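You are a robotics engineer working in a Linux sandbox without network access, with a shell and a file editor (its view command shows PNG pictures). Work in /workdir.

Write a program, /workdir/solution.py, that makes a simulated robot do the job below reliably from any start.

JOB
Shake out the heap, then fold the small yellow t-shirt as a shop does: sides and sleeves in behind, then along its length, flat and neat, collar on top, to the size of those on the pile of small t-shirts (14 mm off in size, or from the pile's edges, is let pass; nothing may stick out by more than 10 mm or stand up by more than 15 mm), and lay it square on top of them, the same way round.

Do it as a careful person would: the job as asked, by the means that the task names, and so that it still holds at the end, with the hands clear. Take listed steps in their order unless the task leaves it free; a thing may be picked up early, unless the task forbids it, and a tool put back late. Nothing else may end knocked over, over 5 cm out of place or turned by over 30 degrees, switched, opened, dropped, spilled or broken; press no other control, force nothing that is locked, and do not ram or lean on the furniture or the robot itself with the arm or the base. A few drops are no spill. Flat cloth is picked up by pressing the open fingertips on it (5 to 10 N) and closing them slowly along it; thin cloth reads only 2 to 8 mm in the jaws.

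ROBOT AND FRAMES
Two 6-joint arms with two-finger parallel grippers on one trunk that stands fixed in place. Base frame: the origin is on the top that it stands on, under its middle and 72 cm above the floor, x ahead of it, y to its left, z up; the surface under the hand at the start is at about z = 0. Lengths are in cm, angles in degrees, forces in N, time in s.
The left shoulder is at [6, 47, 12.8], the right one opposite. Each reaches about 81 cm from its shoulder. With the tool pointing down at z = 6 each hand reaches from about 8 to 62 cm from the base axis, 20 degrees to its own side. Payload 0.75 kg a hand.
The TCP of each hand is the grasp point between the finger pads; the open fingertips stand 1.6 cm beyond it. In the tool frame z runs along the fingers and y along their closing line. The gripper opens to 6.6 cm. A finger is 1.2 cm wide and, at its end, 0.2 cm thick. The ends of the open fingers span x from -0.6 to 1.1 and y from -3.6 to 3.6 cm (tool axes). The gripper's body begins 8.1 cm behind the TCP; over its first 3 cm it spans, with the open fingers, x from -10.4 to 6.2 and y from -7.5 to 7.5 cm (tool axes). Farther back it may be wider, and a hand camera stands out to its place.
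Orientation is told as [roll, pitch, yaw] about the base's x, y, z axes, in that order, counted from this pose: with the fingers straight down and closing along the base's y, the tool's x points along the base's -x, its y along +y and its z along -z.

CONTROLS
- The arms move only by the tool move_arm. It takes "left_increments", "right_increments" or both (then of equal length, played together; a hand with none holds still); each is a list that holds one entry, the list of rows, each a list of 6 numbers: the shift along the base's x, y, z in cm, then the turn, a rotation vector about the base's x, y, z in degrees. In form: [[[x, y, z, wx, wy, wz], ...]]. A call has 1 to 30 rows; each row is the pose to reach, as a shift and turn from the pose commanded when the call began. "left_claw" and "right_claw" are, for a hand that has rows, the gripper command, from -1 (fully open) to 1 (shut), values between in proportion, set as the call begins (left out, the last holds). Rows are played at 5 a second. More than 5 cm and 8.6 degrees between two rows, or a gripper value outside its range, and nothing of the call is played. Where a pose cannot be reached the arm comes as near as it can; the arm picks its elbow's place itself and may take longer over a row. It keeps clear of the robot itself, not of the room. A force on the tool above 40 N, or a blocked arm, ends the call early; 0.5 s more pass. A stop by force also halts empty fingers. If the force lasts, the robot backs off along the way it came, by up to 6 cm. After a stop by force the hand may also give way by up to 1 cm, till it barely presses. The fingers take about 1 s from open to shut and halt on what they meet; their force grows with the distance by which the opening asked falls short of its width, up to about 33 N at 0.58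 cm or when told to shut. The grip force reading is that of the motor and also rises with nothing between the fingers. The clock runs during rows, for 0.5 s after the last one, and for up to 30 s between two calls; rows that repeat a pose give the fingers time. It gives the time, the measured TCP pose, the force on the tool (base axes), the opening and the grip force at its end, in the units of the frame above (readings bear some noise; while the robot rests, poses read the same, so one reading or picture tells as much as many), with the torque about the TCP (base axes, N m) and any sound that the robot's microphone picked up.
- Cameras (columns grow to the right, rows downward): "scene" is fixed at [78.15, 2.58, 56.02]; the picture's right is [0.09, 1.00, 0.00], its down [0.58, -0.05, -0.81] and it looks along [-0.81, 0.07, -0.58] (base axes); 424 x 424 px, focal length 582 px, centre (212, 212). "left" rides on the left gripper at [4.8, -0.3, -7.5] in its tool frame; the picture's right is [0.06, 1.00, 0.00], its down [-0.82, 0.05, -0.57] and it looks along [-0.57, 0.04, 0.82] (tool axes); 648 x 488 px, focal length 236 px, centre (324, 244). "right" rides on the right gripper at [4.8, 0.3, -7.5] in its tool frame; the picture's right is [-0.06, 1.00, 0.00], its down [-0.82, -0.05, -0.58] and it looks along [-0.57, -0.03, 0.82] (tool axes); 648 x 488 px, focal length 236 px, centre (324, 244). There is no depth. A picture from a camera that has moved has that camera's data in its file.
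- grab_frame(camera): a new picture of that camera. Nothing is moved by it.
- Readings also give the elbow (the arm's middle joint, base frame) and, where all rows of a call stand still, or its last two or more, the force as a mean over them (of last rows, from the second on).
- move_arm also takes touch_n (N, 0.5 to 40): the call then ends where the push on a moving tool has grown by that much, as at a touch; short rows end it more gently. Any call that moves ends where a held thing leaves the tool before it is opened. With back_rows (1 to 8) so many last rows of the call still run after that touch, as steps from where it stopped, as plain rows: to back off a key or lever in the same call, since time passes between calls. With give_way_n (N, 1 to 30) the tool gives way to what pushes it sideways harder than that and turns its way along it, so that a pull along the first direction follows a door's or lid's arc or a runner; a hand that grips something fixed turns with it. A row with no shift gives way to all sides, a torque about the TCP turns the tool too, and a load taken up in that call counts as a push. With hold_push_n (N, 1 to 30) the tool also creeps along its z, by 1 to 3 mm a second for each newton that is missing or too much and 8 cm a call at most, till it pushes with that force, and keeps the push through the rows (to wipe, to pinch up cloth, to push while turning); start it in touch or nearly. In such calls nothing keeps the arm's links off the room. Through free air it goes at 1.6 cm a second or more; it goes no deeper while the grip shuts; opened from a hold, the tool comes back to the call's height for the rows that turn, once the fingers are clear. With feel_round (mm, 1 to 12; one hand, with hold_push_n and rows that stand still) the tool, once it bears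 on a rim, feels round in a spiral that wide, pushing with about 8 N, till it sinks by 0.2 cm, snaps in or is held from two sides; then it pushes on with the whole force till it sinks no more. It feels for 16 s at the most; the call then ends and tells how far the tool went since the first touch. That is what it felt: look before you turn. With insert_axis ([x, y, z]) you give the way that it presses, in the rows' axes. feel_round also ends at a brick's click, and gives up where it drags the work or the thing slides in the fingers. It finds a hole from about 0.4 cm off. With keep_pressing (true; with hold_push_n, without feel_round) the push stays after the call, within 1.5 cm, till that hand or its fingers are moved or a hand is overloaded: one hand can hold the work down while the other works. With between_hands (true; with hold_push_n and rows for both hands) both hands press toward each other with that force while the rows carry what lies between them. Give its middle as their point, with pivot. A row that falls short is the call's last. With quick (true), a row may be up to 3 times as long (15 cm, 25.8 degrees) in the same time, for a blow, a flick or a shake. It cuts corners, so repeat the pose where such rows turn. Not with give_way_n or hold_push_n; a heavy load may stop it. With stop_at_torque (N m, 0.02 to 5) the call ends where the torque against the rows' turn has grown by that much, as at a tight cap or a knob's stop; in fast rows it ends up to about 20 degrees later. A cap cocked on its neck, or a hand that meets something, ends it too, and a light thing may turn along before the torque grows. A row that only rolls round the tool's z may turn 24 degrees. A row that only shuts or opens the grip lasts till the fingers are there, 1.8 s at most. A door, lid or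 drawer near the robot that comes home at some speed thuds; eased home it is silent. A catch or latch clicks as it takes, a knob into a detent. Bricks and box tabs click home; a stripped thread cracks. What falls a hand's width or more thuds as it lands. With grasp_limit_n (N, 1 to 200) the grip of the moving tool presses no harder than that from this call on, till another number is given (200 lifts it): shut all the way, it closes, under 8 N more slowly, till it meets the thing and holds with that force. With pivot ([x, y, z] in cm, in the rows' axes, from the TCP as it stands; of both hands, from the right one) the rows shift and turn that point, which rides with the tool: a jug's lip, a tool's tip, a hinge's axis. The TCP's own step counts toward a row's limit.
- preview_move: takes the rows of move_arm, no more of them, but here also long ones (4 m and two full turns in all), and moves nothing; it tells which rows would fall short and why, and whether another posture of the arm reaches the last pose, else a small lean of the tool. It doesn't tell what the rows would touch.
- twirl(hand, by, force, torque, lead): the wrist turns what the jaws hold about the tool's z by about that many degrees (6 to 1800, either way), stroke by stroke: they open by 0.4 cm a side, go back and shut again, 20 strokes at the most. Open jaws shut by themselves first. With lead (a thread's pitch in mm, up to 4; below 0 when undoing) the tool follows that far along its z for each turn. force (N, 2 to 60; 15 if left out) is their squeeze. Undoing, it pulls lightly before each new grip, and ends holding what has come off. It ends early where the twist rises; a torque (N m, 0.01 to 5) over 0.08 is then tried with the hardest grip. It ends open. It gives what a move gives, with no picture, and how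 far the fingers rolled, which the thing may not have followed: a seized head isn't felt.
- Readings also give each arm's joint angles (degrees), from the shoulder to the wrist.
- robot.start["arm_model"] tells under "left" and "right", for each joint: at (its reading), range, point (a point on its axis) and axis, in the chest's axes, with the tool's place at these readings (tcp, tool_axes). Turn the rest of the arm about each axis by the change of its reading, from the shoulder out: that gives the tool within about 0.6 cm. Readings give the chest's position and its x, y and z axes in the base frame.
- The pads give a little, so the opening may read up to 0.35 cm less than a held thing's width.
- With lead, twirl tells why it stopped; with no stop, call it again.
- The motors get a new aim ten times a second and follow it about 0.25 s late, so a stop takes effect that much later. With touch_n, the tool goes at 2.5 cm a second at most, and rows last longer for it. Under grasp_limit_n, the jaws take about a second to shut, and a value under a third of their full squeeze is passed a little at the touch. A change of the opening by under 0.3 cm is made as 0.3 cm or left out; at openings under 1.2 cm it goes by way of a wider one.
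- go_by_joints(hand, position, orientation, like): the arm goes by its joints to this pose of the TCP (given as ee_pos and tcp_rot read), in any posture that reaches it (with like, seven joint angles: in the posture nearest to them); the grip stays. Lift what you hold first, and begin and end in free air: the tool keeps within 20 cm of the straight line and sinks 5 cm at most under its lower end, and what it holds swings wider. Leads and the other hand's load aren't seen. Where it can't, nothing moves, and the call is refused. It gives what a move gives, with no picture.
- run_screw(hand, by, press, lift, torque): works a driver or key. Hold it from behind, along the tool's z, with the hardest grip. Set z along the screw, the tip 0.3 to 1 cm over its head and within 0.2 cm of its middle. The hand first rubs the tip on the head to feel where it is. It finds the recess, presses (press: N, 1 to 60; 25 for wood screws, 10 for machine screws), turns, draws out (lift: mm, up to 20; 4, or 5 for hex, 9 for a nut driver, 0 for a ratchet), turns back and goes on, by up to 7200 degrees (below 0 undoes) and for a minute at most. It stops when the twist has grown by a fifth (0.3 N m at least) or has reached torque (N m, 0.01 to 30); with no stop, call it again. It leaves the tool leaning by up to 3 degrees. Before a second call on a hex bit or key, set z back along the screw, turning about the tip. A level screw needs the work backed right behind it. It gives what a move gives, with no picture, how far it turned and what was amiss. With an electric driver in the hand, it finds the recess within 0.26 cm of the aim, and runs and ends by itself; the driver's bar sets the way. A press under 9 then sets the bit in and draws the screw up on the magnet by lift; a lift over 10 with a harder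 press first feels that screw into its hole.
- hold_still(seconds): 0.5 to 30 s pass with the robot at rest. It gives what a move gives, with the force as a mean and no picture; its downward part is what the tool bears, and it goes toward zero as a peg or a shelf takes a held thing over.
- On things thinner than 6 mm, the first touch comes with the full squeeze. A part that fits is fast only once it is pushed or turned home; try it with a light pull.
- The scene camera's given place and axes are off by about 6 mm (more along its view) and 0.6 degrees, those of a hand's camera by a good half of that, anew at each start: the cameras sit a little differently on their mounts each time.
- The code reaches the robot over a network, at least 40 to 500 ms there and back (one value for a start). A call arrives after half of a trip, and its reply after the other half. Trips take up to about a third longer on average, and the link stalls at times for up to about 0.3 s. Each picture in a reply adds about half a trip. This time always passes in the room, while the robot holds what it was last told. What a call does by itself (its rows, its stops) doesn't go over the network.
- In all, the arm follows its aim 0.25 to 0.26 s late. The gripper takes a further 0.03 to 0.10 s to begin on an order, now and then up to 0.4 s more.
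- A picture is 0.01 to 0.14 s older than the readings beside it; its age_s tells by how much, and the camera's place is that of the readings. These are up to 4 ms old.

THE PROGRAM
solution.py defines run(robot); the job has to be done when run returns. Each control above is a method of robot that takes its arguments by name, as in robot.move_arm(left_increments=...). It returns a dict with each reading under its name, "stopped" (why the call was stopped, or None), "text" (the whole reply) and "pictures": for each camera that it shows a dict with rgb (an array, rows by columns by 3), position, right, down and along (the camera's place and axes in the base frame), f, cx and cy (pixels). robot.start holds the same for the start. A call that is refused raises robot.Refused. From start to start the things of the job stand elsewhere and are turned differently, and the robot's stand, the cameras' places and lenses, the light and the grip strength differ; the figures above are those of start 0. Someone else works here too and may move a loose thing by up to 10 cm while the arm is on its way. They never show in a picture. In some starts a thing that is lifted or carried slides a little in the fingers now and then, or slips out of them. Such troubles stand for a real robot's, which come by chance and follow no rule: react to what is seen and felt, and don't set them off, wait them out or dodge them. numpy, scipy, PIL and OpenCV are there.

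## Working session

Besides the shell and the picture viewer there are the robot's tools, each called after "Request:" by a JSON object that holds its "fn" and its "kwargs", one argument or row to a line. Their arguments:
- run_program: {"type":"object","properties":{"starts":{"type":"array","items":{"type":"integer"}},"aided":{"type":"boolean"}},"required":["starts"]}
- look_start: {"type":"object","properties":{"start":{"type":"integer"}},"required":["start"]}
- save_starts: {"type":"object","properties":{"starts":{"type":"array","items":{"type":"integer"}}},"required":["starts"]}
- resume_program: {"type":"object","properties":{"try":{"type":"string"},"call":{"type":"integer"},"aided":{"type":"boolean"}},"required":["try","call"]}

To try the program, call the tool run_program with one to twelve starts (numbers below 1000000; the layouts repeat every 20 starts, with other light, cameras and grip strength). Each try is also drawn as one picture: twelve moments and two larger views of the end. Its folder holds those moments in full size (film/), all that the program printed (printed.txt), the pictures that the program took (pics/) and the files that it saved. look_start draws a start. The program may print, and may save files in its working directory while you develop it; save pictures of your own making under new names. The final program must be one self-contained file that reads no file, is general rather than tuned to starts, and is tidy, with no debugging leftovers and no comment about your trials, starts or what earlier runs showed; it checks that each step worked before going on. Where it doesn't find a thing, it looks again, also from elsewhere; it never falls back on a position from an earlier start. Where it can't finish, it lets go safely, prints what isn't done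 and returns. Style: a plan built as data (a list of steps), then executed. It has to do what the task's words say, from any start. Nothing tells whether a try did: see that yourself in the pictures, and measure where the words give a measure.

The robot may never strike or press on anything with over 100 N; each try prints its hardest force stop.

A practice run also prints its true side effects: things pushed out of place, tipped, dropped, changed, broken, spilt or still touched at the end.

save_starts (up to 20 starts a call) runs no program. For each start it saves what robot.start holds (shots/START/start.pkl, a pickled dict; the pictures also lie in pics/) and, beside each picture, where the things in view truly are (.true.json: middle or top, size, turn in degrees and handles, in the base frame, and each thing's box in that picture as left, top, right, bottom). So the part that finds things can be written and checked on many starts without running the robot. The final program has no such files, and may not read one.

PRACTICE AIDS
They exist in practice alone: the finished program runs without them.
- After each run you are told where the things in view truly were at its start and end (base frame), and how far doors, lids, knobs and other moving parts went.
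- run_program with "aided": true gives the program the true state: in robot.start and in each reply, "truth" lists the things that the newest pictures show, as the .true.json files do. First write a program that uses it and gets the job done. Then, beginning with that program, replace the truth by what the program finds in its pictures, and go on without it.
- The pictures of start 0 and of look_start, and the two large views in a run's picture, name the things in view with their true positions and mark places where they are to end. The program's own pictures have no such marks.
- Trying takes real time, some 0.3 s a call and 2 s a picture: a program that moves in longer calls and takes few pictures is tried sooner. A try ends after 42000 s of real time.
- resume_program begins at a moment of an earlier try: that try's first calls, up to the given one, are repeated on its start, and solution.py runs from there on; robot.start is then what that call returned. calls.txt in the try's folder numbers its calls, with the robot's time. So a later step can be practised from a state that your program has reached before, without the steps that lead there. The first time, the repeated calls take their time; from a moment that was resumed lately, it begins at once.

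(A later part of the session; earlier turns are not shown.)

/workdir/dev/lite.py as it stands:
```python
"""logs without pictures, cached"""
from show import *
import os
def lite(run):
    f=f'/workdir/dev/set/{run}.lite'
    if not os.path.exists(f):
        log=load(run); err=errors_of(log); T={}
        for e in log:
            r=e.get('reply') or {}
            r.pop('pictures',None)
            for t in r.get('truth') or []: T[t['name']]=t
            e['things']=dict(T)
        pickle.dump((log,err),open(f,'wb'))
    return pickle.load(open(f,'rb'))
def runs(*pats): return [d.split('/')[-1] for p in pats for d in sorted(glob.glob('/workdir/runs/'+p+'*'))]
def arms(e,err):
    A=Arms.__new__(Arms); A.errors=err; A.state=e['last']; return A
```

```bash
cd /workdir; cat src/i_job.py
```

```text
# ---------------------------------------------------------------- the job

# Places (x, y, z, yaw, lean) of the left and the right hand from which the cameras' errors are found.
LOOKOUTS = [((22, 14, 21, 0, 0), (30, -35, 21, 0, 0)), ((38, 14, 16, -90, 0), (34, -30, 28, 90, 0)),
            ((36, 14, 26, -50, 28), (32, -16, 18, 60, 0))]
# Slants and bearings for close looks at the pile: from over its middle, and from over each of its corners.
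SIGHTS = ((8, 90), (25, 45), (25, 135), (25, 225), (25, 315))
MOST_SHAKES, MOST_LAYINGS, MOST_SETBACKS = 30, 3, 16


class Job(Hands):
    """The steps of the job. Each one ends by looking whether it has worked."""

    def __init__(self, robot):
        super().__init__(robot)
        self.scene = self.cloth = self.frame = self.pile = self.home = self.hem = self.stacked = None
        self.folded, self.spent = [], []
        self.shakes = self.hem_shakes = self.layings = 0

    def take(self, *arguments, **options):
        self.cloth = None
        super().take(*arguments, **options)

    def look_over(self):
        views = [self.look(camera, picture) for camera, picture in self.robot.start["pictures"].items()
                 if self.state is self.robot.start or camera == "scene"]
        self.scene = next(view for view in views if view.camera == "scene")
        stations = [{hand: Pose(np.array(tip, float), attitude(yaw, lean, outward(hand, tip)))
                     for hand, (*tip, yaw, lean) in zip(HANDS, places)} for places in LOOKOUTS]
        for station in stations + [PARK]:
            self.move(station, step=10, rest=1)
            views += [self.look(hand) for hand in HANDS]
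        self.errors, support = fit_camera_errors(views)
        self.robot.say("cal", support, {k: np.round(v, 3).tolist() for k, v in self.errors.items()})  # DEV
        self.take_stock(*HANDS)
        if min(support.values()) < 100:
            raise Setback("the cameras do not agree")
        self.cloth = Cloth([view for view in views if view.camera in HANDS])
        self.pile = next(filter(None, map(pile_in, views)), None)
        self.find_pile()

    # ------------------------------------------------------------ shaking out

    def shake_out(self):
        """Hangs the shirt by two ends, then by its hem, until it lies flat and face up with its collar away."""
        self.folded, self.hem_shakes = [], 0
        while True:
            cloth = self.cloth = self.cloth or self.survey()
            if cloth.patch.area < 60:
                self.look_over()
                raise Setback("the shirt is not in sight")
            match = best_match(cloth.patch)
            flat = match.filled > 0.8 and all(match.near(place, side, 4.5) > 0.25
                                              for place in (NECK, HEM_CORNER) for side in (1, -1))
            face_up = flowers_face_up(cloth, match.frame) if flat else None
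            self.robot.say("state", round(match.score, 2), round(match.filled, 2), flat, face_up, round(match.frame.up))  # DEV
            if face_up and abs(wrap(match.frame.up - FOLDING_PLACE.up)) < 15 \
                    and norm(match.frame.origin - FOLDING_PLACE.origin) < 8:
                self.frame, self.hem = match.frame, None
                return
            self.shakes += 1
            if self.shakes > MOST_SHAKES:
                raise Setback("the shirt will not lie flat")
            ends = [end for end in cloth.loose_ends() if self.pile.beyond(end.point) > 3.5]
            hems = self.likely_hems(cloth, ends, match, face_up) if len(ends) > 1 and self.hem_shakes < 3 else []
            if not any(self.hang_by_hem(cloth, *hem) for hem in hems):
                self.hem, self.hem_shakes = None, 0
                if not self.shake_by_ends(cloth, ends):
                    self.draw_in(cloth)

    def likely_hems(self, cloth, ends, match, face_up):
        """Pairs of corners that may be the hem's, and whether the first of them is known to be the left hand's."""
        matched = {hand: match.frame.point(HEM_CORNER, SIDE[hand] * (-1 if face_up is False else 1)) for hand in HANDS}
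        for places, known in filter(None, [face_up is not None and (matched, True), self.hem,
                                           match.score > 0.36 and (matched, False)]):
            corners = [min(ends, key=lambda end: norm(end.point - places[hand]) - 3 * end.worth) for hand in HANDS]
            if all(norm(corner.point - places[hand]) < 4 for hand, corner in zip(HANDS, corners)):
                yield corners, known
        corners = max(itertools.combinations(ends, 2), key=lambda pair: cloth.hem_likeness(*pair))
        if cloth.hem_likeness(*corners) > 0.25:
            yield corners, False

    def hang_by_hem(self, cloth, corners, known):
        """Lays the shirt out from its hem; if that would leave it face down, lays it sideways to change hands."""
        grips = [corner_grip(corner) for corner in corners]

        def route(shares):
            hang = Hang(shares, HEM_DROP, HEM_SPAN)
            crossed = abs(wrap(azimuth(grips[0].point - grips[1].point) - 90)) > 125
            if not known or (shares["left"] is grips[0]) != crossed:
                return hang.lift() + hang.lay(SIDEWAYS if known and crossed else INWARD, 20, 1.5)

        try:
            hold = choose_hold(grips, route)
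        except Setback:
            return False
        hang, right_way = Hang(hold.grips, HEM_DROP, HEM_SPAN), hold.grips["left"] is grips[0] if known else None
        shows = [] if known else showing_places(hang, hold.stances, self.scene)[:5:4]
        self.take(cloth, hold)
        self.hem, self.hem_shakes = None, self.hem_shakes + 1
        self.carry(hang.lift(*shows[0]) if shows else hang.lift(), step=7)
        for middle, line in shows:
            if right_way is None:
                self.carry([hang.held(middle, HEM_DROP + 5, line)], rest=2)
                right_way = front_faces_away(self.look("scene"), *(self.pose(hand).tip for hand in HANDS))
                self.robot.say("facing", right_way, middle, line)  # DEV
        lay = hang.lay(SIDEWAYS, 0, 1.5) if right_way is False else hang.lay(INWARD, 20, 1.5)
        self.carry(lay[:-1], step=6)
        self.let_go(lay[-1])
        self.hem = ({OTHER[hand] if right_way is False else hand: at(pose.tip) for hand, pose in lay[-1].items()},
                    right_way is not None)
        self.robot.say("did", "swap" if right_way is False else "hem")  # DEV
        return True

    def shake_by_ends(self, cloth, ends):
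        """Shakes the shirt by two clear corners that lie far apart, at best by one that hung low the time before."""
        def promise(pair):
            fresh = any(all(norm(end.point - point) > 12 for point in self.spent) for end in pair)
            return norm(pair[0].point - pair[1].point) * np.prod([min(end.worth, 0.45) for end in pair]) * (0.6 + fresh)

        def route(shares):
            return Hang(shares, END_DROP).lift() + Hang(shares, END_DROP, WIDEST_SPAN).lay(AWAY)

        pairs = [pair for pair in itertools.combinations(ends, 2) if norm(pair[0].point - pair[1].point) > 12]
        for pair in sorted(pairs, key=promise, reverse=True)[:6]:
            with contextlib.suppress(Setback):
                hold = choose_hold([corner_grip(end) for end in pair], route)
                break
        else:
            return False
        hang = Hang(hold.grips, END_DROP)
        self.take(cloth, hold, flat=False)
        self.carry(hang.lift(), step=8)
        self.draw_taut(hang)
        self.play({hand: [self.aim[hand].shifted(-6 * UP)] * 2 + [self.aim[hand]] * 2 for hand in HANDS}, quick=True)
        self.check_hold()
        lay = hang.lay(AWAY)
        self.carry(lay[:-1], step=6)
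        self.let_go(lay[-1])
        self.spent = [at(pose.tip) for pose in lay[-1].values()]
        self.robot.say("did (ends)", round(hang.span, 1))  # DEV
        return True

    def draw_taut(self, hang):
        """Parts the hands until the cloth holds them back."""
        self.take_stock(*HANDS)
        while hang.span < WIDEST_SPAN:
            hang.span = min(max(hang.span + 5, 25), WIDEST_SPAN)
            self.carry(hang.lift()[-1:])
            reached = norm(self.pose("left").tip - self.pose("right").tip)
            self.robot.say("stretch", round(hang.span, 1), round(reached, 1))  # DEV
            if hang.span - reached > 1.8:
                hang.span = reached - 1
                return

    def draw_in(self, cloth):
        """Picks the shirt up with one hand, wherever it can be pinched, and draws it out in the middle of the table."""
        cloth = Cloth(cloth.views, 3.0)
        spots = MAP[cloth.patch.depth > 2]
        beyond = self.pile.beyond(spots)

        def route(shares):
            return [{hand: wish(tip) for hand in shares} for tip in
                    (at(grip.point, 25), at(MIDDLE - (6, 0, 0), 40), at(MIDDLE + (10, 0, 0), 5), at(MIDDLE + (14, 0, 0), 1))]

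        for k in np.random.default_rng(self.shakes).permutation(np.flatnonzero(abs(beyond - 1) > 4))[:20]:
            grip = Grip(spots[k], 0, 90, 4.5)
            with contextlib.suppress(Setback):
                hold = choose_hold([grip], route)
                break
        else:
            raise Setback("no hand can get at the shirt")
        floor = PILE_HEIGHT if beyond[k] < 0 else 0.0
        self.take(Cloth(cloth.views, floor + 2), hold, floor, flat=False)
        self.carry(route(hold.grips), step=6)
        self.let_go()
        self.robot.say("did draw")  # DEV

    # ------------------------------------------------------------ folding

    def check_folds(self):
        """Finds the shirt anew, and whether it lies flat with the folded sides tucked in."""
        if self.cloth is None:
            self.cloth = self.survey(0.7 if self.folded else 0.3)
            if self.cloth.patch.area < 380:
                raise Spoilt("the shirt is bunched up")
            across, down = PATTERN.T
            limits = [side * (crease(side, down) + 0.7 if side in self.folded else CUFF_TOP[0]) for side in (-1, 1)]
            match = Match(self.cloth.patch, self.frame, np.c_[np.clip(across, *limits), down])
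            self.frame = match.frame
            across, down = self.frame.place(self.cloth.patch.outline).T
            self.robot.say("edges", np.round(self.frame.origin, 1), round(self.frame.up), round(match.filled, 2), round(match.score, 2), np.round([extent(self.cloth.patch, self.frame, 0, d, 3.5) for d in (4, 11, 17, 25, 31)], 1).T.tolist(), self.robot.shirt and self.robot.shirt["top_z"])  # DEV
            if match.filled < 0.8 or any((side * across - crease(side, down)).max() > 4.5 for side in self.folded):
                raise Spoilt("the shirt does not lie flat with its sides in")
        return self.cloth

    def fold_side(self, side):
        cloth, frame = self.check_folds(), self.frame
        goal = Frame(frame.point((1.5, 0), side), frame.up) if self.folded else FOLDING_PLACE

        def route(grips):
            return side_route(grips, frame, goal, side)

        hold = choose_hold(side_grips(cloth.patch, frame, side), route)
        stations = route(hold.grips)
        self.take(cloth, hold)
        self.carry(stations[:4], step=3.5)
        self.level_hands()
        self.carry(stations[4:-1], step=2.5)
        self.let_go(stations[-1], 2.2)
        self.robot.say("folded", side)  # DEV
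        self.frame, self.folded = goal, self.folded + [side]
        self.check_folds()

    def level_hands(self):
        """Count the next move from the heights that the hands have got to, and keep the pull between them."""
        for hand in HANDS:
            rise = (self.pose(hand).tip - self.aim[hand].tip)[2] * UP
            self.command[hand], self.aim[hand] = self.command[hand].shifted(rise), self.aim[hand].shifted(rise)

    def fold_onto_pile(self):
        cloth, frame = self.check_folds(), self.frame
        top, bottom = extent(cloth.patch, frame, 1, 0, 5.5)
        down = (top + bottom - HEM_MIDDLE[1]) / 2 + UPPER_HALF
        right, left = extent(cloth.patch, frame, 0, down)
        fold = Frame(frame.point(((left + right) / 2, down)), frame.up)

        grips = [Grip(frame.point((across, down)), frame.up, 0, LIFT_GAP, keeps_lean=True)
                 for across in (left - LIFT_INSET, right + LIFT_INSET)]
        span = left - right - 2 * LIFT_INSET - 1
        self.take(cloth, choose_hold(grips, lambda shares: shares["left"] is grips[0] and length_route(span, fold, self.pile)))
        span = norm(self.taken_at["left"].tip - self.taken_at["right"].tip) + LIFT_STRETCH
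        self.robot.say("pinched", [self.gap(h) for h in HANDS], self.stances, round(span, 1))  # DEV
        self.take_stock(*HANDS)
        self.carry(length_route(span, fold, self.pile)[:3], step=3.5, rest=1)
        self.look("scene")  # DEV
        for seen in filter(None, (pile_in(self.look(hand)) for hand in HANDS)):
            if norm(seen.centre - self.pile.centre) > 2.5:
                self.pile = seen._replace(up=self.pile.up + wrap(2 * (seen.up - self.pile.up)) / 2)
        stations = length_route(span, fold, self.pile)
        self.take_stock(*HANDS)
        self.carry(stations[2:4], step=3.5)
        self.look("scene")  # DEV
        self.take_stock(*HANDS)
        self.carry(stations[4:-1], step=3)
        self.robot.say("laid", [(np.round(self.pose(h).tip - self.aim[h].tip, 1).tolist(), self.gap(h)) for h in HANDS]); self.look("right")  # DEV
        self.let_go(stations[-1], 2.8)
        self.robot.say("folded length", round(top, 1), round(bottom, 1), round(left - right, 1))  # DEV
        self.layings += 1
        if (amiss := self.measure_stack()) and self.layings < MOST_LAYINGS:
            raise Spoilt(amiss)

    # ------------------------------------------------------------ the pile

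    def stack_in(self, views):
        """The yellow shirt on the pile."""
        cloth = Cloth(views, STACK_HEIGHT, self.pile.beyond(MAP) < 10)
        return cloth if cloth.sights[0].area > 150 else None

    def pile_under(self, shirt):
        """The pile has moved as the shirt on it has."""
        was, pile = self.stacked
        return pile._replace(centre=shirt.frame.point(was.frame.place(pile.centre)), up=pile.up + shirt.up - was.up)

    def find_pile(self):
        """Looks at the pile from close by, and round about if it is not where it was."""
        self.park()
        places = [self.pile.centre] if self.pile else []
        for place, sight in itertools.product(places + [at((32, y)) for y in (-30, -45, -15)], SIGHTS[:2]):
            view = self.look_from(at(place, PILE_HEIGHT), *sight)
            stack = self.stacked and self.stack_in([view])
            pile = self.pile_under(fit_box(stack.patch, self.pile.up)) if stack else pile_in(view)
            if pile:
                self.pile = pile
                self.robot.say("pile", np.round(pile.centre[:2], 1), round(pile.up), [(t["centre"][:2], round(wrap(t["yaw"] + 90))) for k, t in sorted(self.robot.things.items())[::-1] if "folded" in k])  # DEV
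                return
        raise Setback("the pile is not in sight")

    def slide_pile(self, pushes):
        self.park()
        for _, push in sorted(pushes, key=lambda option: option[0])[:200]:
            with contextlib.suppress(Setback):
                hand, approach, stations = push_poses(push)
                break
        else:
            raise Setback("no hand can slide the pile")
        self.robot.say("push", hand, np.round(push.goal.centre[:2], 1), round(push.goal.up), "risk", round(push.risk, 2))  # DEV
        self.go(*approach, stations[0], step=9, rest=1, gaps={hand: FULL_GAP})
        self.take_stock(hand)
        self.pile = push.goal
        self.go(*stations[1:-2], step=2)
        self.go(*stations[-2:])
        self.find_pile()

    def fetch_pile(self):
        self.find_pile()
        self.home = self.home or self.pile
        for _ in range(4):
            if out_of_hand(self.pile) < 0.5:
                self.park()
                return
            self.slide_pile(pushes_into_reach(self.pile, self.check_folds().patch.outline))
        raise Setback("the pile is not within reach of both hands")

    def return_pile(self):
        if self.home is None:
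            return
        self.find_pile()
        for _ in range(4):
            if norm(self.pile.centre - self.home.centre) < 2.7 and abs(wrap(self.pile.up - self.home.up)) < 17:
                return
            self.slide_pile(pushes_toward(self.pile, self.home))
        raise Setback("the pile is not back in its place")

    def clear_pile(self):
        """Takes the shirt away if it has come to lie on the pile or against it."""
        self.stacked = None
        for _ in range(3):
            self.cloth = self.survey()
            if not (self.pile.beyond(self.cloth.patch.outline) < 0.5).any():
                with contextlib.suppress(Setback):
                    return self.find_pile()
            self.draw_in(self.cloth)
        raise Setback("the shirt is still on the pile")

    def measure_stack(self):
        """What is amiss with the shirt on the pile, if anything."""
        self.park()
        stack = self.stack_in([self.look_from(at(self.pile.centre, STACK_HEIGHT), slant, self.pile.up + bearing)
                               for slant, bearing in SIGHTS])
        self.park()
        if not stack:
            raise Spoilt("the shirt is not on the pile")
        self.stacked = fit_box(stack.sights[0], self.pile.up), self.pile
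        found = faults(stack, self.pile)
        self.robot.say("box", *faults.note, "top", self.robot.shirt and self.robot.shirt["top_z"], found)  # DEV
        return found and "the folded shirt " + " and ".join(found)

    def report(self):
        amiss = self.measure_stack()
        print(f"Not done: {amiss}" if amiss else "The shirt lies folded on the pile.")


class Step(NamedTuple):
    name: str
    action: object
    arguments: tuple = ()


SLIDE_BACK = Step("slide the pile back to its place", Job.return_pile)
PLAN = [Step("find the heap and the pile", Job.look_over),
        Step("shake the shirt out and lay it face up", Job.shake_out),
        Step("fold one side and its sleeve in behind", Job.fold_side, (-1,)),
        Step("fold the other side and its sleeve in behind", Job.fold_side, (1,)),
        Step("slide the pile to where both hands reach it", Job.fetch_pile),
        Step("fold the shirt along its length onto the pile", Job.fold_onto_pile),
        SLIDE_BACK,
        Step("look the finished pile over", Job.report)]
START_OVER = [Step("take the shirt off the pile", Job.clear_pile), SLIDE_BACK, *PLAN[1:]]


def run(robot):
    job, steps, setbacks = Job(robot), list(PLAN), 0
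    while steps:
        try:
            steps[0].action(job, *steps[0].arguments)
            steps.pop(0)
        except (Setback, robot.Refused) as trouble:
            print(f"Could not {steps[0].name}: {trouble}")
            robot.say("setback", steps[0].name[:9], trouble)  # DEV
            job.put_down()
            setbacks += 1
            if isinstance(trouble, Spoilt):
                steps = list(START_OVER)
            if setbacks >= MOST_SETBACKS:
                print("Not done: " + "; ".join(step.name for step in steps))
                steps = [SLIDE_BACK] if setbacks == MOST_SETBACKS else []
    job.park()
```

```bash
cd /workdir; cat src/b_see.py src/e_find.py
```

```text
# ---------------------------------------------------------------- cameras

CELL = 0.25
MAP_ORIGIN = np.array([-4.0, -68.0])
MAP = np.stack(np.meshgrid(np.arange(MAP_ORIGIN[0], 74, CELL), np.arange(MAP_ORIGIN[1], 50, CELL), [0.0],
                           indexing="ij"), -1)[:, :, 0]
# How far each camera's data may be off: six joint offsets, then the mount's shift and turn.
SPREAD = {"left": np.array([1.2, 0.5, 0.5, 3, 3, 3, 0.25, 0.25, 0.25, 0.3, 0.3, 0.3]),
          "right": np.array([1.2, 0.5, 0.5, 3, 3, 3, 0.25, 0.25, 0.25, 0.3, 0.3, 0.3]),
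          "scene": np.array([0.5, 0.5, 0.8, 0.5, 0.5, 0.5])}

# Corners round one finger, from its tip.
FINGER = np.array([[-0.6, 0, 0], [0.6, 0, 0], [-0.6, 0.3, 0], [-1.6, 0, 7], [1.4, 0, 7], [-1.9, 4.5, 6], [1.4, 4.5, 6],
                   [-2, 5, 9], [3, 0, 9]])


def blur(image, sigma):
    return cv2.GaussianBlur(np.asarray(image, np.float32), (0, 0), sigma)


def disc(radius):
    return cv2.getStructuringElement(cv2.MORPH_ELLIPSE, (2 * radius + 1, 2 * radius + 1))


def grown(mask, radius):
    return cv2.dilate(mask.astype(np.uint8), disc(radius)) > 0


def shrunk(mask, radius):
    return cv2.erode(mask.astype(np.uint8), disc(radius)) > 0


def largest(mask):
    count, labels, stats, _ = cv2.connectedComponentsWithStats(mask.astype(np.uint8))
    return labels == 1 + stats[1:, cv2.CC_STAT_AREA].argmax() if count > 1 else mask


class View:
    """One picture, its camera's place, and what each pixel shows by its colour."""

    def __init__(self, camera, picture, reading=None, gap=FULL_GAP, table_colour=None):
        self.camera, self.rgb, self.focal, self.reading, self.gap = camera, picture["rgb"], picture["f"], reading, gap
        self.centre = np.array([picture["cx"], picture["cy"]]) - 0.5
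        axes = np.array([picture["right"], picture["down"], picture["along"]]).T
        self.told = np.array(picture["position"], float), Rotation.from_matrix(axes).as_matrix()
        self.place, self.axes = self.told
        self.lines = joint_lines(camera, reading) if camera in HANDS else []
        self.light = np.log(self.rgb.sum(2, dtype=np.float32) + 30)
        self._sort_colours(table_colour)

    def _sort_colours(self, known):
        """Colours are judged against the table's, which takes out the camera's cast and exposure."""
        smooth = blur(self.rgb, 0.8) + 3
        red, green, blue = np.log(smooth).transpose(2, 0, 1)
        warm, gold, level = red - green, green - blue, smooth.sum(2)
        rows, columns = np.indices(level.shape)
        rays = self.rays(np.stack([columns, rows], -1))
        spots = self.place + rays * (self.place[2] / np.maximum(-rays[..., 2:], 1e-3))
        table = (abs(spots[..., 0] - 35) < 30) & (abs(spots[..., 1] + 5) < 50) & (warm + gold > 0.25) & (level > 130)
        if known:
            table &= (abs(warm - known[0]) < 0.12) & (abs(gold - known[1] - 1.5 * (warm - known[0])) < 0.1)
        if table.sum() < 2000:
            self.table_colour = known or [np.median(a) for a in (warm, gold, level)]
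        else:
            self.table_colour = [np.median(a[table]) for a in (warm, gold, level)]
        warm0, gold0, level0 = self.table_colour
        self.tint = (gold - gold0) - 1.5 * (warm - warm0)
        self.pale = (gold0 + warm0) - (gold + warm)
        self.level = level / level0
        self.yellow = (self.tint > 0.23) & (self.pale < 0.35) & (self.level > 0.2)
        self.white = (self.pale > 0.4) & (self.level > 0.7)
        self.petal = (self.tint < -0.25) & (self.level > 0.3)
        self.wood = shrunk((abs(self.tint) < 0.2) & (abs(self.pale) < 0.4) & (self.level > 0.35), 2)

    def correct(self, error):
        (place, axes), self.error = self.told, error
        self.place, self.axes = displaced(self.lines, error[:-6], place + axes @ error[-6:-3], axes @ turn(error[-3:]))

    def open_pixels(self):
        """The pixels that the camera's own fingers leave free."""
        fingers = np.zeros(self.light.shape, np.uint8)
        if self.reading:
            tip, rot = displaced(self.lines, self.error[:-6], *self.reading)
            for side in (1, -1):
                corners = tip + ((FINGER + [0, self.gap / 2, 0]) * [1, side, 1]) @ rot.T
                cv2.fillConvexPoly(fingers, cv2.convexHull(self.pixels(corners).astype(np.int32)), 1)
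        return ~grown(fingers, 9)

    def rays(self, pixels):
        flat = (pixels - self.centre) / self.focal
        return np.concatenate([flat, np.ones_like(flat[..., :1])], -1) @ self.axes.T

    def spots(self, pixels, z=0.0):
        rays = self.rays(pixels)
        return self.place + rays * ((z - self.place[2]) / rays[..., 2:])

    def pixels(self, points):
        local = (points - self.place) @ self.axes
        return self.centre + self.focal * local[..., :2] / np.maximum(local[..., 2:], 1e-2)

    def sample(self, image, points):
        """The values that an image of this view has at a grid of points; zero outside of the view."""
        where = np.clip(self.pixels(points), -9, 9999).astype(np.float32)
        return cv2.remap(np.asarray(image, np.float32), where, None, cv2.INTER_LINEAR)


def feature_matches(views):
    """Pairs of pixels that show the same spot of the room, for the pairs of views of one hand."""
    sift = cv2.SIFT_create(2000, contrastThreshold=0.01)
    found = [sift.detectAndCompute(cv2.cvtColor(view.rgb, cv2.COLOR_RGB2GRAY), None) for view in views]
    matches = []
    for (a, (keys_a, marks_a)), (b, (keys_b, marks_b)) in itertools.combinations(zip(views, found), 2):
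        if a.camera != b.camera or min(len(keys_a), len(keys_b)) < 25:
            continue
        pairs = np.array([keys_a[best.queryIdx].pt + keys_b[best.trainIdx].pt
                          for best, second in cv2.BFMatcher().knnMatch(marks_a, marks_b, k=2)
                          if best.distance < 0.75 * second.distance]).reshape(-1, 4) - 0.25
        pairs = pairs[norm(pairs[:, :2] - pairs[:, 2:]) > 3]
        if len(pairs) < 25:
            continue
        _, agree = cv2.findEssentialMat((pairs[:, :2] - a.centre) / a.focal, (pairs[:, 2:] - b.centre) / b.focal,
                                        np.eye(3), cv2.RANSAC, 0.999, 1 / a.focal)
        if agree is not None and np.count_nonzero(agree) >= 22:
            pairs = pairs[agree.ravel() > 0]
            matches.append((a, b, pairs[::1 + len(pairs) // 150]))
    return matches


def grain_map(view):
    """The table's grain as seen from straight above, and where the view shows it."""
    shown = (view.sample(view.wood, MAP) > 0.5) & (norm(MAP - at(view.place)) < 1.7 * view.place[2])
    light = view.sample(blur(view.light, 0.8), MAP) * shown
    fine, coarse = (blur(light, sigma) / (blur(shown, sigma) + 1e-4) for sigma in (0.7, 2.5))
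    shown = shrunk(shown, 3)
    return np.clip(fine - coarse, -0.05, 0.05) * shown, shown


def grain_matches(views, search, half=14):
    """Pairs of pixels that show the same spot of the table, each with a weight for either direction."""
    matches = []
    grains = [grain_map(view) for view in views]
    wide = half + search
    for (a, (grain_a, shown_a)), (b, (grain_b, shown_b)) in itertools.combinations(zip(views, grains), 2):
        shared = cv2.blur(np.float32(shown_a & shown_b), (2 * half + 1, 2 * half + 1))
        rows = []
        for i, j in wide + 18 * np.argwhere(shared[wide:-wide:18, wide:-wide:18] > 0.97):
            score = cv2.matchTemplate(grain_b[i - wide:i + wide + 1, j - wide:j + wide + 1],
                                      grain_a[i - half:i + half + 1, j - half:j + half + 1], cv2.TM_CCOEFF_NORMED)
            u, v = np.unravel_index(score.argmax(), score.shape)
            if score[u, v] < 0.55 or min(u, v) == 0 or max(u, v) == 2 * search:
                continue
            peak = score[u - 1:u + 2, v - 1:v + 2].astype(float)
            slope = np.array([peak[2, 1] - peak[0, 1], peak[1, 2] - peak[1, 0]]) / 2
            skew = (peak[0, 2] + peak[2, 0] - peak[2, 2] - peak[0, 0]) / 4
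            curve = np.array([[2 * peak[1, 1] - peak[2, 1] - peak[0, 1], skew],
                              [skew, 2 * peak[1, 1] - peak[1, 2] - peak[1, 0]]])
            sharpness, directions = np.linalg.eigh(curve)
            if sharpness[0] > 1e-6:
                shift = np.clip(np.linalg.solve(curve, slope), -1, 1) + [u - search, v - search]
                weight = (directions * np.sqrt(sharpness / sharpness[1]) * [0.5, 1]).T
                rows.append(np.r_[a.pixels(MAP[i, j]), b.pixels(MAP[i, j] + at(shift * CELL)), weight.ravel()])
        if len(rows) > 3:
            matches.append((a, b, np.array(rows)))
    return matches


def fit_camera_errors(views):
    """The errors that make all views agree, and for each hand how many spots of the table bear them out."""
    def errors(scaled):
        return {name: part * SPREAD[name] for name, part in zip(SPREAD, np.split(scaled, [12, 24]))}

    def off_line(a, b, pairs):
        rays_a, rays_b, base = a.rays(pairs[:, :2]), b.rays(pairs[:, 2:]), b.place - a.place
        plane_a, plane_b = np.cross(base, rays_a), np.cross(base, rays_b)
        scale = np.hypot(norm(plane_b @ a.axes[:, :2]), norm(plane_a @ b.axes[:, :2]))
        return a.focal * (rays_a * plane_b).sum(1) / scale

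    def off_spot(a, b, rows):
        apart = (a.spots(rows[:, :2]) - b.spots(rows[:, 2:4]))[:, :2]
        return np.einsum("nij,nj->ni", rows[:, 4:].reshape(-1, 2, 2), apart) / 0.1

    def misfit(scaled):
        for view in views:
            view.correct(errors(scaled)[view.camera])
        off = np.concatenate([[0.0]] + [off_line(*m) for m in features] + [off_spot(*m).ravel() for m in grain])
        return np.r_[off / (1 + off ** 2) ** 0.4, 1.5 * scaled]

    features, grain, scaled = feature_matches(views), [], np.zeros(30)
    for search in (0, 12, 6):
        if search:
            grain = grain_matches(views, search)
        scaled = least_squares(misfit, scaled, max_nfev=30, ftol=1e-4).x
        misfit(scaled)
    support = {hand: sum(int((norm(off_spot(*m)) < 1).sum()) for m in grain if hand in (m[0].camera, m[1].camera))
               for hand in HANDS}
    return errors(scaled), support




# ---------------------------------------------------------------- the flowers and the pile

FLOWERS_DOWN, FLOWERS_APART, FLOWERS_ON_PILE = 7.8, 4.35, 0.5
PILE_WIDTH, PILE_LENGTH, PILE_HEIGHT, STACK_HEIGHT = 16.3, 17.8, 4.0, 6.0
MOST_OFF, MOST_OUT, MOST_UP, BLUR = 1.4, 1.0, 1.5, 0.3  # What the job lets pass, and how unsure a measure is.


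def sheet(across, down, pace=CELL):
    """Evenly spaced places between these bounds."""
    return np.stack(np.meshgrid(np.arange(*across, pace), np.arange(*down, pace)), -1)


def flowers(view, ground, grid):
    """The middles of the flowers that a view shows on cloth of one colour, as points of a grid."""
    count, labels, stats, _ = cv2.connectedComponentsWithStats(np.uint8(view.sample(view.petal, grid) > 0.5))
    ground = view.sample(ground, grid)
    blobs = [labels == k for k in range(1, count) if 0.5 < stats[k, cv2.CC_STAT_AREA] * CELL ** 2 < 16]
    return [grid[blob].mean(0) for blob in blobs if ground[grown(blob, 7) & ~grown(blob, 3)].mean() > 0.6]


def flowers_face_up(cloth, frame):
    return any(sum(norm(frame.place(spot) - (0, FLOWERS_DOWN)) < 7
                   for spot in flowers(view, view.yellow, MAP + cloth.z * UP)) >= 2 for view in cloth.views)


def front_faces_away(view, left, right):
    """Whether a shirt that hangs by its hem from these points has its front away from the robot; None if hidden."""
    along, middle = unit(left - right), (left + right) / 2
    grid = middle + sheet((-12, 12), (14, 46)) @ [along, -UP]
    facing = unit(at(view.place - middle)) @ cross(along, UP)
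    found = len(flowers(view, view.yellow, grid))
    if abs(facing) < 0.3 or found == 1:
        return None
    if found:
        return bool(facing > 0)
    yellow, wood = (view.sample(colour, grid[:, 28:-28]).mean(1) for colour in (view.yellow, view.wood))
    collar = np.argmax(wood > 0.6)
    return bool(facing < 0) if collar > 50 and yellow[:collar - 20].min() > 0.8 else None


def pile_in(view):
    """The pile, known by the row of flowers on its white top shirt and by the shade of that shirt's collar."""
    def collar_shade(frame):
        places = sheet((-6.5, 6.5), (-6.5, -1.5))
        light, ring = view.sample(view.light, frame.point(places)), norm((places - (0, -8)) / (5.2, 5.5))
        shade = np.median(light[ring > 1.05]) - np.median(light[(ring > 0.7) & (ring < 0.95)])
        return shade if view.sample(view.white, frame.point(places)).mean() > 0.9 else 0.03

    spots = flowers(view, view.white, MAP + (PILE_HEIGHT - 0.25) * UP)
    for first, middle, last in itertools.permutations(spots, 3):
        if abs(norm(last - first) - 2 * FLOWERS_APART) < 1.3 and norm((first + last) / 2 - middle) < 0.8:
            row = max((Frame((first + middle + last) / 3, azimuth(last - first) + side) for side in (90, -90)),
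                      key=collar_shade)
            return Box(at(row.point((-FLOWERS_ON_PILE, 0))), wrap(row.up), PILE_WIDTH, PILE_LENGTH)
    return None


def surface(views, frame):
    """The heights of the yellow cloth that the first view shows, from how its grain is shifted in the others."""
    places = sheet((-12, 12), (-12, 12), CELL / 2)
    grid = frame.point(places) + STACK_HEIGHT * UP
    lights = [view.sample(view.light, grid) for view in views]
    grains = [np.uint8(np.clip(128 + 1200 * (blur(light, 1) - blur(light, 6)), 0, 255)) for light in lights]
    slants = [(places - frame.place(view.place)) / (view.place[2] - STACK_HEIGHT) for view in views]
    flow = cv2.DISOpticalFlow_create(cv2.DISOPTICAL_FLOW_PRESET_MEDIUM)
    rises = [CELL / 2 * dot(flow.calc(grains[0], grain, None), parallax) / dot(parallax, parallax)
             for grain, parallax in zip(grains, slants - slants[0]) if norm(parallax).min() > 0.15]
    inside = shrunk(views[0].sample(views[0].yellow, grid) > 0.5, 5)
    return STACK_HEIGHT + (np.median(rises, 0)[inside] if rises and inside.any() else np.zeros(1))


def edge_reach(cloth, pile, direction):
    """How far the cloth's edge lies from the pile's middle, at most and mostly, seen from as near over it as can be."""
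    found = []
    for view, sight in zip(cloth.views, cloth.sights):
        reach = (sight.outline - pile.centre)[sight.in_sight & (sight.normals @ direction > 0.5)] @ direction
        if len(reach) > 12:
            aside = (view.place - pile.centre) @ direction - reach.max()
            found.append((reach.max(), np.median(reach), 1 / (3 + abs(aside)) ** 3))
    if not found:
        raise Spoilt("the shirt is not on the pile")
    return np.average(np.array(found)[:, :2], 0, np.array(found)[:, 2])


def faults(cloth, pile):
    """What is amiss with the folded shirt on the pile, in words."""
    (top, _), left, bottom, right = (edge_reach(cloth, pile, heading(pile.up + 90 * k)) for k in range(4))
    offs = np.array([[left[0], right[0]], [top, bottom[0]]]) - [[pile.width / 2], [pile.length / 2]]
    heights = surface(cloth.views, pile.frame)
    measures = [("is {:.0f} mm off in size", abs(offs.sum(1)).max(), MOST_OFF),
                ("is {:.0f} mm off the pile's edge", abs(offs).max(), MOST_OFF),
                ("sticks out by {:.0f} mm", max(most - mostly for most, mostly in (left, bottom, right)), MOST_OUT),
                ("stands up by {:.0f} mm", np.percentile(heights, 99.5) - np.median(heights), MOST_UP)]
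    found = [words.format(10 * value) for words, value, most in measures if value > most + BLUR]
    if not flowers_face_up(cloth, Frame(pile.frame.point((0, -pile.length / 2)), pile.up)):
        found.append("does not show its front")
    faults.note = np.round(offs, 1).tolist(), [round(m[1], 1) for m in measures], np.round(np.percentile(heights, [50, 99.5]), 1)  # DEV
    return found
```

```bash
cd /workdir; cat src/d_cloth.py; cat dev/rec.py; cat dev/dry.sh dev/ed.py
```

```text
# ---------------------------------------------------------------- the shirt as seen from above

# The shirt's pattern: how far each place is from the middle line, and how far down from the collar.
NAPE, NECK, SEAM, CUFF_TOP, CUFF_END = (0, 1.2), (4.4, 0), (11.2, 3.3), (20.0, 10.2), (16.2, 16.0)
ARMPIT, HEM_CORNER, HEM_MIDDLE = (12.4, 14.8), (12.7, 34.2), (0, 34.6)
HALF_PATTERN = np.array([NAPE, NECK, SEAM, CUFF_TOP, CUFF_END, ARMPIT, HEM_CORNER, HEM_MIDDLE], float)
PATTERN = np.r_[HALF_PATTERN, HALF_PATTERN[-2:0:-1] * [-1, 1]]
PACE = 0.5


class Frame(NamedTuple):
    """Where a shirt lies: the point between the collar's two tips, and the azimuth from hem to collar."""
    origin: np.ndarray
    up: float

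    @property
    def axes(self):
        return np.array([heading(self.up + 90), -heading(self.up)])

    def point(self, place, side=1):
        return self.origin + np.multiply(place, [side, 1]) @ self.axes

    def place(self, points):
        return (points - self.origin) @ self.axes.T


LEVEL = Frame(np.zeros(3), 0.0)


def paced(loop, smoothing):
    """Evenly spaced points along a closed line, running anticlockwise, and the outward normal at each."""
    loop = loop if cv2.contourArea(np.float32(loop[:, :2]), True) > 0 else loop[::-1]
    loop = np.r_[loop, loop[:1]]
    run = np.r_[0, np.cumsum(norm(np.diff(loop, axis=0)))]
    points = np.stack([np.interp(np.arange(0, run[-1], PACE), run, column) for column in loop.T], 1)
    ahead = gaussian_filter1d(points, smoothing, axis=0, order=1, mode="wrap")
    return points, np.cross(ahead, UP) / np.maximum(norm(ahead), 1e-6)[:, None]


class Patch:
    """A region of the map with its outline."""

    def __init__(self, mask, seen):
        self.mask = binary_fill_holes(largest(blur(mask, 0.8) > 0.5))
        self.seen = seen & ~grown(mask & ~grown(self.mask, 2), 2)
        self.area = self.mask.sum() * CELL ** 2
        self.depth = CELL * (distance_transform_edt(self.mask) - distance_transform_edt(~self.mask) + 0.5 - self.mask)
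        self.outline = self.normals = np.zeros((0, 3))
        if self.area > 4:
            cells = max(cv2.findContours(np.uint8(self.mask), cv2.RETR_EXTERNAL, cv2.CHAIN_APPROX_NONE)[0], key=len)
            loop = gaussian_filter1d(MAP[cells[:, 0, 1], cells[:, 0, 0]], 0.8, axis=0, mode="wrap")
            self.outline, self.normals = paced(loop, 1.2)
            self.outline += self.normals * CELL / 2
            self.centre = MAP[self.mask].mean(0)
        self.in_sight = on_map(shrunk(seen, 3), self.outline) > 0.5

    def corners(self):
        """The outline's convex corners, each with its inward direction and how sharp it is."""
        def bend(reach):
            back, ahead = (np.roll(self.outline, by, 0) - self.outline for by in (reach, -reach))
            return wrap(azimuth(ahead.T) - azimuth(-back.T)), back + ahead

        (fine, _), (coarse, inward) = bend(2), bend(5)
        sharpness = np.minimum(fine + 15, coarse) / 90
        peaks = (fine + coarse == maximum_filter1d(fine + coarse, 9, mode="wrap")) & (sharpness > 0.4)
        peaks &= minimum_filter1d(self.in_sight, 5, mode="wrap")
        return [Corner(self.outline[i], unit(inward[i]), min(sharpness[i], 1.0)) for i in np.flatnonzero(peaks)]


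class Corner(NamedTuple):
    point: np.ndarray
    inward: np.ndarray
    worth: float


def on_map(values, points):
    cells = (np.asarray(points)[..., :2] - MAP_ORIGIN) / CELL
    return map_coordinates(np.float32(values), cells.reshape(-1, 2).T, order=1, mode="nearest").reshape(cells.shape[:-1])


def seen_from(view, pixels, z, region=True):
    seen = view.sample(view.open_pixels(), MAP + z * UP) > 0.99
    return Patch(region & seen & (view.sample(pixels, MAP + z * UP) > 0.5), seen)


def common(patches):
    """What some view shows and no view rules out."""
    shown = np.any([patch.mask for patch in patches], 0)
    ruled_out = np.any([patch.seen & (patch.depth < -CELL) for patch in patches], 0)
    return Patch(shown & ~ruled_out, np.any([patch.seen for patch in patches], 0))


class Cloth:
    """The yellow shirt on the table, from several views."""

    def __init__(self, views, z=0.3, region=True):
        self.views, self.z = views, z
        self.sights = [seen_from(view, view.yellow, z, region) for view in views]
        self.patch = common(self.sights)

    def loose_ends(self):
        """Corners to take hold of. Those that lie flat show at one spot from all sides, and are worth more."""
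        found = [(view, corner) for view, sight in zip(self.views, self.sights) if sight.area > 4
                 for corner in sight.corners() if on_map(self.patch.depth, corner.point) > -0.8]
        ends = [corner._replace(worth=0.3 * corner.worth) for corner in self.patch.corners()]
        for view, corner in found:
            alike = [(v, c) for v, c in found if norm(c.point - corner.point) < 0.7 and c.inward @ corner.inward > 0.7]
            slants = [(v.place - corner.point) / v.place[2] for v, _ in alike]
            flat = min(max(norm(a - b) for a in slants for b in slants) / 0.6, 1)
            point, inward, worth = (np.mean(values, 0) for values in zip(*(c for _, c in alike)))
            ends.append(Corner(point, unit(inward), worth * (0.5 + 0.5 * flat)))
        kept = []
        for end in sorted(ends, key=lambda end: -end.worth):
            if all(norm(end.point - other.point) > 2.5 for other in kept):
                kept.append(end)
        return kept

    def hem_likeness(self, a, b):
        """How much two corners look like the hem's: square, as far apart as it is long, and a straight edge between."""
        along, apart = unit(b.point - a.point), norm(b.point - a.point)
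        crooked = abs(on_map(self.patch.depth, np.linspace(a.point, b.point, 16))).mean()
        askew = max(abs(a.inward @ along - 0.8), abs(b.inward @ along + 0.8))
        return np.exp(-((apart - 24.8) / 3.5) ** 2 - (crooked / 0.7) ** 2 - (askew / 0.4) ** 2) * min(a.worth, b.worth, 0.5) * 2


class Match:
    """A pattern laid over a patch so that as much of their outlines as can be runs together."""

    def __init__(self, patch, frame, pattern=PATTERN):
        self.patch, self.frame = patch, frame
        own_edge, own_normals = paced(LEVEL.point(pattern), 1.2)
        self.places = LEVEL.place(own_edge)
        outline, normals = patch.outline[patch.in_sight], patch.normals[patch.in_sight]
        tree = cKDTree(np.c_[outline, 2 * normals])
        for reach in (2.5, 2.0, 1.5, 1.5, 1.0, 1.0, 1.0, 1.0):
            rot = turn(self.frame.up * UP)
            edge = self.frame.origin + own_edge @ rot.T
            apart, nearest = tree.query(np.c_[edge, 2 * own_normals @ rot.T])
            self.support = np.exp(-0.5 * (apart / reach) ** 2)
            normal = normals[nearest]
            slopes = np.c_[normal[:, :2], np.cross(edge - self.frame.origin, normal)[:, 2]] * self.support[:, None]
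            off = ((outline[nearest] - edge) * normal).sum(1) * self.support
            change = np.linalg.solve(slopes.T @ slopes + 0.1 * np.eye(3), slopes.T @ off)
            self.frame = Frame(self.frame.origin + at(change), self.frame.up + np.degrees(change[2]))
        cells = (self.frame.point(pattern)[:, :2] - MAP_ORIGIN) / CELL
        inside = cv2.fillPoly(np.zeros(patch.mask.shape, np.uint8), [np.int32(cells[:, ::-1].round())], 1) > 0
        self.filled = (inside & patch.mask).sum() / max(inside.sum(), 1)
        self.spilt = (patch.mask & ~grown(inside, 4)).sum() / patch.mask.sum()
        self.score = self.support.mean() - 0.7 * self.spilt

    def near(self, place, side, radius):
        """How well the outline bears out the pattern round one of its places, from 0 to 1."""
        return self.support[norm(self.places - np.multiply(place, [side, 1])) < radius].mean()


def best_match(patch):
    """Tries the pattern in every direction, at the shift that most pieces of the outline vote for."""
    outline, normals = patch.outline[patch.in_sight], patch.normals[patch.in_sight]
    own_edge, own_normals = paced(LEVEL.point(PATTERN), 1.2)
    guesses = []
    for up in range(0, 360, 6):
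        rot = turn(up * UP)
        ours, theirs = np.nonzero(normals @ (own_normals @ rot.T).T > 0.96)
        shifts = outline[ours] - (own_edge @ rot.T)[theirs] - patch.centre
        votes = blur(np.histogram2d(shifts[:, 0], shifts[:, 1], 80, [[-40, 40]] * 2)[0], 1.2)
        middles = np.indices(votes.shape).transpose(1, 2, 0) - 39.5 - 17 * heading(up)[:2]
        votes *= norm(middles) < 11
        best = np.unravel_index(votes.argmax(), votes.shape)
        guesses.append((votes[best], Frame(patch.centre + at(np.subtract(best, 39.5)), up)))
    peaks = maximum_filter1d([votes for votes, _ in guesses], 3, mode="wrap")
    return max((Match(patch, frame) for (votes, frame), peak in zip(guesses, peaks) if votes == peak),
               key=lambda match: match.score)


class Box(NamedTuple):
    """A folded shirt: its middle, the azimuth of its collar, its width and its length."""
    centre: np.ndarray
    up: float
    width: float
    length: float

    @property
    def frame(self):
        return Frame(self.centre, self.up)

    def beyond(self, points):
        """How far points lie outside the nearest edge."""
        return (abs(self.frame.place(points)) - [self.width / 2, self.length / 2]).max(-1)


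def fit_box(patch, up):
    def box(values):
        return Box(at(values), *values[2:])

    outline = patch.outline[patch.in_sight]
    facing = np.exp(4j * np.radians(azimuth(patch.normals[patch.in_sight].T) - up)).sum()
    up += np.degrees(np.angle(facing)) / 4
    guess = np.r_[patch.centre[:2], up, np.ptp(Frame(patch.centre, up).place(outline), axis=0) - 1]
    return box(least_squares(lambda values: box(values).beyond(outline), guess, loss="cauchy", f_scale=0.5).x)
"""Development only: wraps the robot and records every call."""
import time, pickle, json, numpy as np, os, traceback
class Rec:
    def __init__(s,robot,limit=600):
        s.limit=limit
        s._r=robot; s.start=robot.start; s.Refused=robot.Refused; s.t0=time.time(); s.n=0; s.f=open('trace.txt','w'); s.p=open('log.pk','wb'); s.last=robot.start
        s.things={}; s._truth(robot.start); s.dump(dict(what='start',reply=robot.start))
    def dump(s,e): pickle.dump(e,s.p); s.p.flush()
    def _truth(s,r):
        for t in r.get('truth') or []: s.things[t['name']]=t
    @property
    def shirt(s): return s.things.get('small yellow t-shirt')
    def say(s,*a): print('  >>',*a,file=s.f,flush=True); s.dump(dict(what='say',text=' '.join(map(str,a)),n=s.n))
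    def __getattr__(s,name):
        def call(**k):
            if time.time()-s.t0>60*(s.limit-12*('hold_push_n' in k)): raise TimeoutError
            r=getattr(s._r,name)(**k); s.n+=1; s._truth(r)
            if 'left_ee_pos' in r: s.last=r
            who='/'.join(f.name for f in traceback.extract_stack()[:-1] if f.name not in('<module>','run','play','move','main','call','<lambda>','_run_code','_run_module_as_main'))
            s.dump(dict(what=name,n=s.n,who=who,args=k,reply=r,last={a:b for a,b in s.last.items() if a!='pictures'}))
            o={a:b for a,b in k.items() if 'incr' not in a}
            print(f"#{s.n} {who} {o} t={r.get('t')} real={time.time()-s.t0:.0f}",file=s.f)
            if 'left_ee_pos' in r:
                for h in ('left','right'):
                    if h+'_increments' in k: print('     ',h,len(k[h+'_increments'][0]),r[h+'_ee_pos'],r[h+'_tcp_rot'],'F',r[h+'_ft_force'],'gap',r[h+'_finger_gap'],r[h+'_grasp_force'],file=s.f)
                extra=r['text'].split('chest axes')[1].split('\n')[1:]
                if extra or r['stopped']: print('      !!',r['stopped'],extra,file=s.f)
                t=s.shirt
                if t: print('      shirt',t['own_corners'],t['neck'],t['lies_open'],t['top_z'],file=s.f)
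            s.f.flush()
            return r
        return call
def start_number():
    import re
    m=re.search(r'start(\d+)',os.getcwd()); return int(m.group(1)) if m else 0
def load(run):
    out=[]
    with open(f'/workdir/runs/{run}/log.pk','rb') as f:
        while True:
            try: out.append(pickle.load(f))
            except EOFError: return out
#!/bin/bash
cd /workdir && ./build.sh; cd dev; L=("$@"); h=$(( (${#L[@]}+1)/2 ))
OMP_NUM_THREADS=1 python3 fake.py ${L[@]:0:$h} > /tmp/a.txt 2>&1 &
OMP_NUM_THREADS=1 python3 fake.py ${L[@]:$h} > /tmp/b.txt 2>&1; wait
for n in $@; do echo -n "== $n "; grep '>>' /tmp/f_start$n/trace.txt | grep 'variant\|did\|setback\|folded\|push \|facing\|crash\|pinched' | cut -c6-70 | tr '\n' ';'; echo; done; grep -hv '>>' /tmp/a.txt /tmp/b.txt; for n in $@; do grep -A30 '>> crash' /tmp/f_start$n/trace.txt | tail -7; done
def sub(p,a,b):
    p='/workdir/'+p; s=open(p).read(); assert s.count(a)==1,(p,s.count(a),a); open(p,'w').write(s.replace(a,b))
def cut(p,a,b,new):
    p='/workdir/'+p; s=open(p).read(); i=s.index(a); j=s.index(b,i) if b else len(s); open(p,'w').write(s[:i]+new+s[j:])
```

```bash
cd /workdir/dev; cat t37.py t40.py t41.py t28.py; ls ../runs | tail -14
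```

```text
"""true outline corners of the final shirt in the true pile frame"""
from lite import *
for run in runs(*sys.argv[1:]):
    log,err=lite(run); var=[e['text'] for e in log if e['what']=='say' and e['text'].startswith('variant')]
    print(run,var)
    for e in log:
        if e['what']=='say' and e['text'].startswith('edges'): print('    ',e['text'][:150])
        if e['what']=='say' and e['text'].startswith('box'):
            T=e['things']; t=T['small yellow t-shirt']; w=T['folded white t-shirt']; F=Frame(at(w['centre']),w['yaw']+90)
            print('   corners',np.round(F.place(np.array([at(c) for c in t['corners']])),1).tolist(),'centre',np.round(F.place(at(t['centre'])),1),'hem',np.round(F.place(np.array(t['own_corners'])),1).tolist())
print(t); print(w)
"""joint-space trailing vs last direction of each joint"""
from lite import *
def ang(a,b,ax): return np.degrees(np.arctan2(dot(cross(a,b),ax),dot(a,b)))
def ik(h,p):
    _,(sh,ac),(el,_),(wr,fo),(_,hi),(_,al)=joint_lines(h,p); up=unit(el-sh)
    return np.array([azimuth(ac)-90,ang(UP,up,ac),ang(up,fo,ac),ang(ac,hi,fo),ang(fo,al,hi),ang(hi,p.rot[:,1],al)])
if __name__=='__main__':
  D=[]
  for run in runs(*sys.argv[1:]):
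    log,err=lite(run)
    for h in HANDS:
        cmd=rd(log[0]['reply'],h); seg=0; path=[ik(h,cmd)]
        for e in log:
            if e['what']!='move_arm' or h+'_increments' not in e['args']: continue
            P=[]
            for r in np.array(e['args'][h+'_increments'][0]):
                R=turn(r[3:])@cmd.rot; P.append(Pose(cmd.tcp+r[:3]-1.6*R[:,2],R))
            cmd=P[-1]; path+=[ik(h,p) for p in P]; R=rd(e['reply'],h)
            if 'hold_push_n' in e['args'] or e['reply']['stopped'] or 'out of reach' in e['reply']['text']: cmd=R; seg+=1; continue
            D.append(dict(run=run,h=h,seg=seg,n=e['n'],who=e['who'],cmd=cmd,R=R,e=wrap(ik(h,R)-path[-1]),path=np.array(path[-40:]),q=e['reply'][h+'_joint angles']))
  pickle.dump(D,open('/tmp/fr.pk','wb'))
  for d in D:
    if d['run']==D[0]['run'] and d['h']=='left':
        p=d['path']; k=np.flatnonzero(norm(np.diff(p,axis=0))>1e-6)[-1]
        print(d['n'],d['who'][-22:].ljust(22),d['seg'],np.round(d['R'].tip-d['cmd'].tip,1),np.round(d['e'],1),np.round(p[k+1]-p[k],1))
from lite import *
import collections
D=pickle.load(open('/tmp/fr.pk','rb'))
for h in HANDS:
  G=collections.defaultdict(list)
  for d in D:
    if d['h']==h and d['R'].tip[2]>1.6 and d['who'].endswith(('carry/go','take/go')) and 'shake_by' not in d['who'] and 'fold_side/carry' not in d['who']: G[d['run'],d['seg']].append(d)
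  G={k:v for k,v in G.items() if len(v)>1}
  for w in (0.3,0.6,1.0,1.6):
    X=[];Y=[];tag=[]
    for k,v in G.items():
        A=[];y=[]
        for d in v:
            s=np.zeros(6)
            for dq in wrap(np.diff(d['path'],axis=0)): s=np.clip(s-dq/w,-1,1)
            L=joint_lines(h,d['cmd']); J=np.array([np.r_[cross(a,d['cmd'].tip-o)*np.pi/180,a*.3] for o,a in L])
            g=[dot(cross(d['cmd'].tip+12*d['cmd'].rot[:,2]-o,-UP),a)/30 for o,a in L]; g2=dot(cross(L[2][0]-L[1][0],-UP),L[1][1])/30
            A.append(np.c_[(J*s[:,None]).T,(J*np.array(g)[:,None]).T[:,1:5],J[1]*g2,J[1],J[2]]); y.append(np.r_[d['R'].tip-d['cmd'].tip,.3*turn_between(d['cmd'].rot,d['R'].rot)]); tag.append('onto_pile/carry' in d['who'])
        X+=list(A-np.mean(A,0)); Y+=list(y-np.mean(y,0))
    X=np.array(X);Y=np.array(Y); tag=np.array(tag)
    for cols in (6,13):
        b=np.linalg.lstsq(X.reshape(-1,13)[:,:cols],Y.ravel(),rcond=None)[0]; r=Y-X[...,:cols]@b
        print(h,w,np.round(b,2),'sd',np.round(Y.std(0)[:3],2),'->',np.round(r.std(0)[:3],2),'lay',np.round(Y[tag].std(0)[:3],2),np.round(r[tag].std(0)[:3],2))
for r in sorted({d['run'] for d in D}):
    print(r,[[round(float((d['R'].tip-d['cmd'].tip)[2]),1) for d in D if d['run']==r and d['h']==h and d['who'].endswith(('onto_pile/carry/go','onto_pile/take/take/go'))][2:6] for h in HANDS])
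"""top view of each final laying in the true pile frame"""
from show import *
ims=[];labs=[]; Z=float(sys.argv[2]); K=int(sys.argv[3])
for name,n,who,E,err,said in groups(sys.argv[1]):
    if 'fold_onto_pile/measure' in who and (len(sys.argv)<5 or name.split('.')[1] in sys.argv[4:]):
        P=pile_of(E[0]); v=view_of(E[min(K,len(E)-1)],err)
        im=crop(v,P.frame,Z,13,15); c=lambda a,d:(int((13-a)*15),int((13+d)*15))
        cv2.rectangle(im,c(8.15,-8.9),c(-8.15,8.9),(255,0,0),1); cv2.rectangle(im,c(9.55,-10.3),c(-9.55,10.3),(0,0,255),1)
        t=E[0]['things']['small yellow t-shirt']
        for k,p in enumerate(t['own_corners']+[t['neck']]):
            a,d=P.frame.place(np.array(p)); cv2.circle(im,c(a,d),4,[(255,0,0),(0,160,0),(0,0,255),(255,0,255),(0,0,0)][k],-1)
        ims.append(im); labs.append(f'{name}#{v.n}')
mont(ims,'/workdir/view/a.jpg',4,390,labs)
013_start77
013_start78
014_start80
014_start83
014_start84
014_start85
014_start89
014_start91
014_start92
014_start93
014_start94
014_start95
014_start96
014_start99
```

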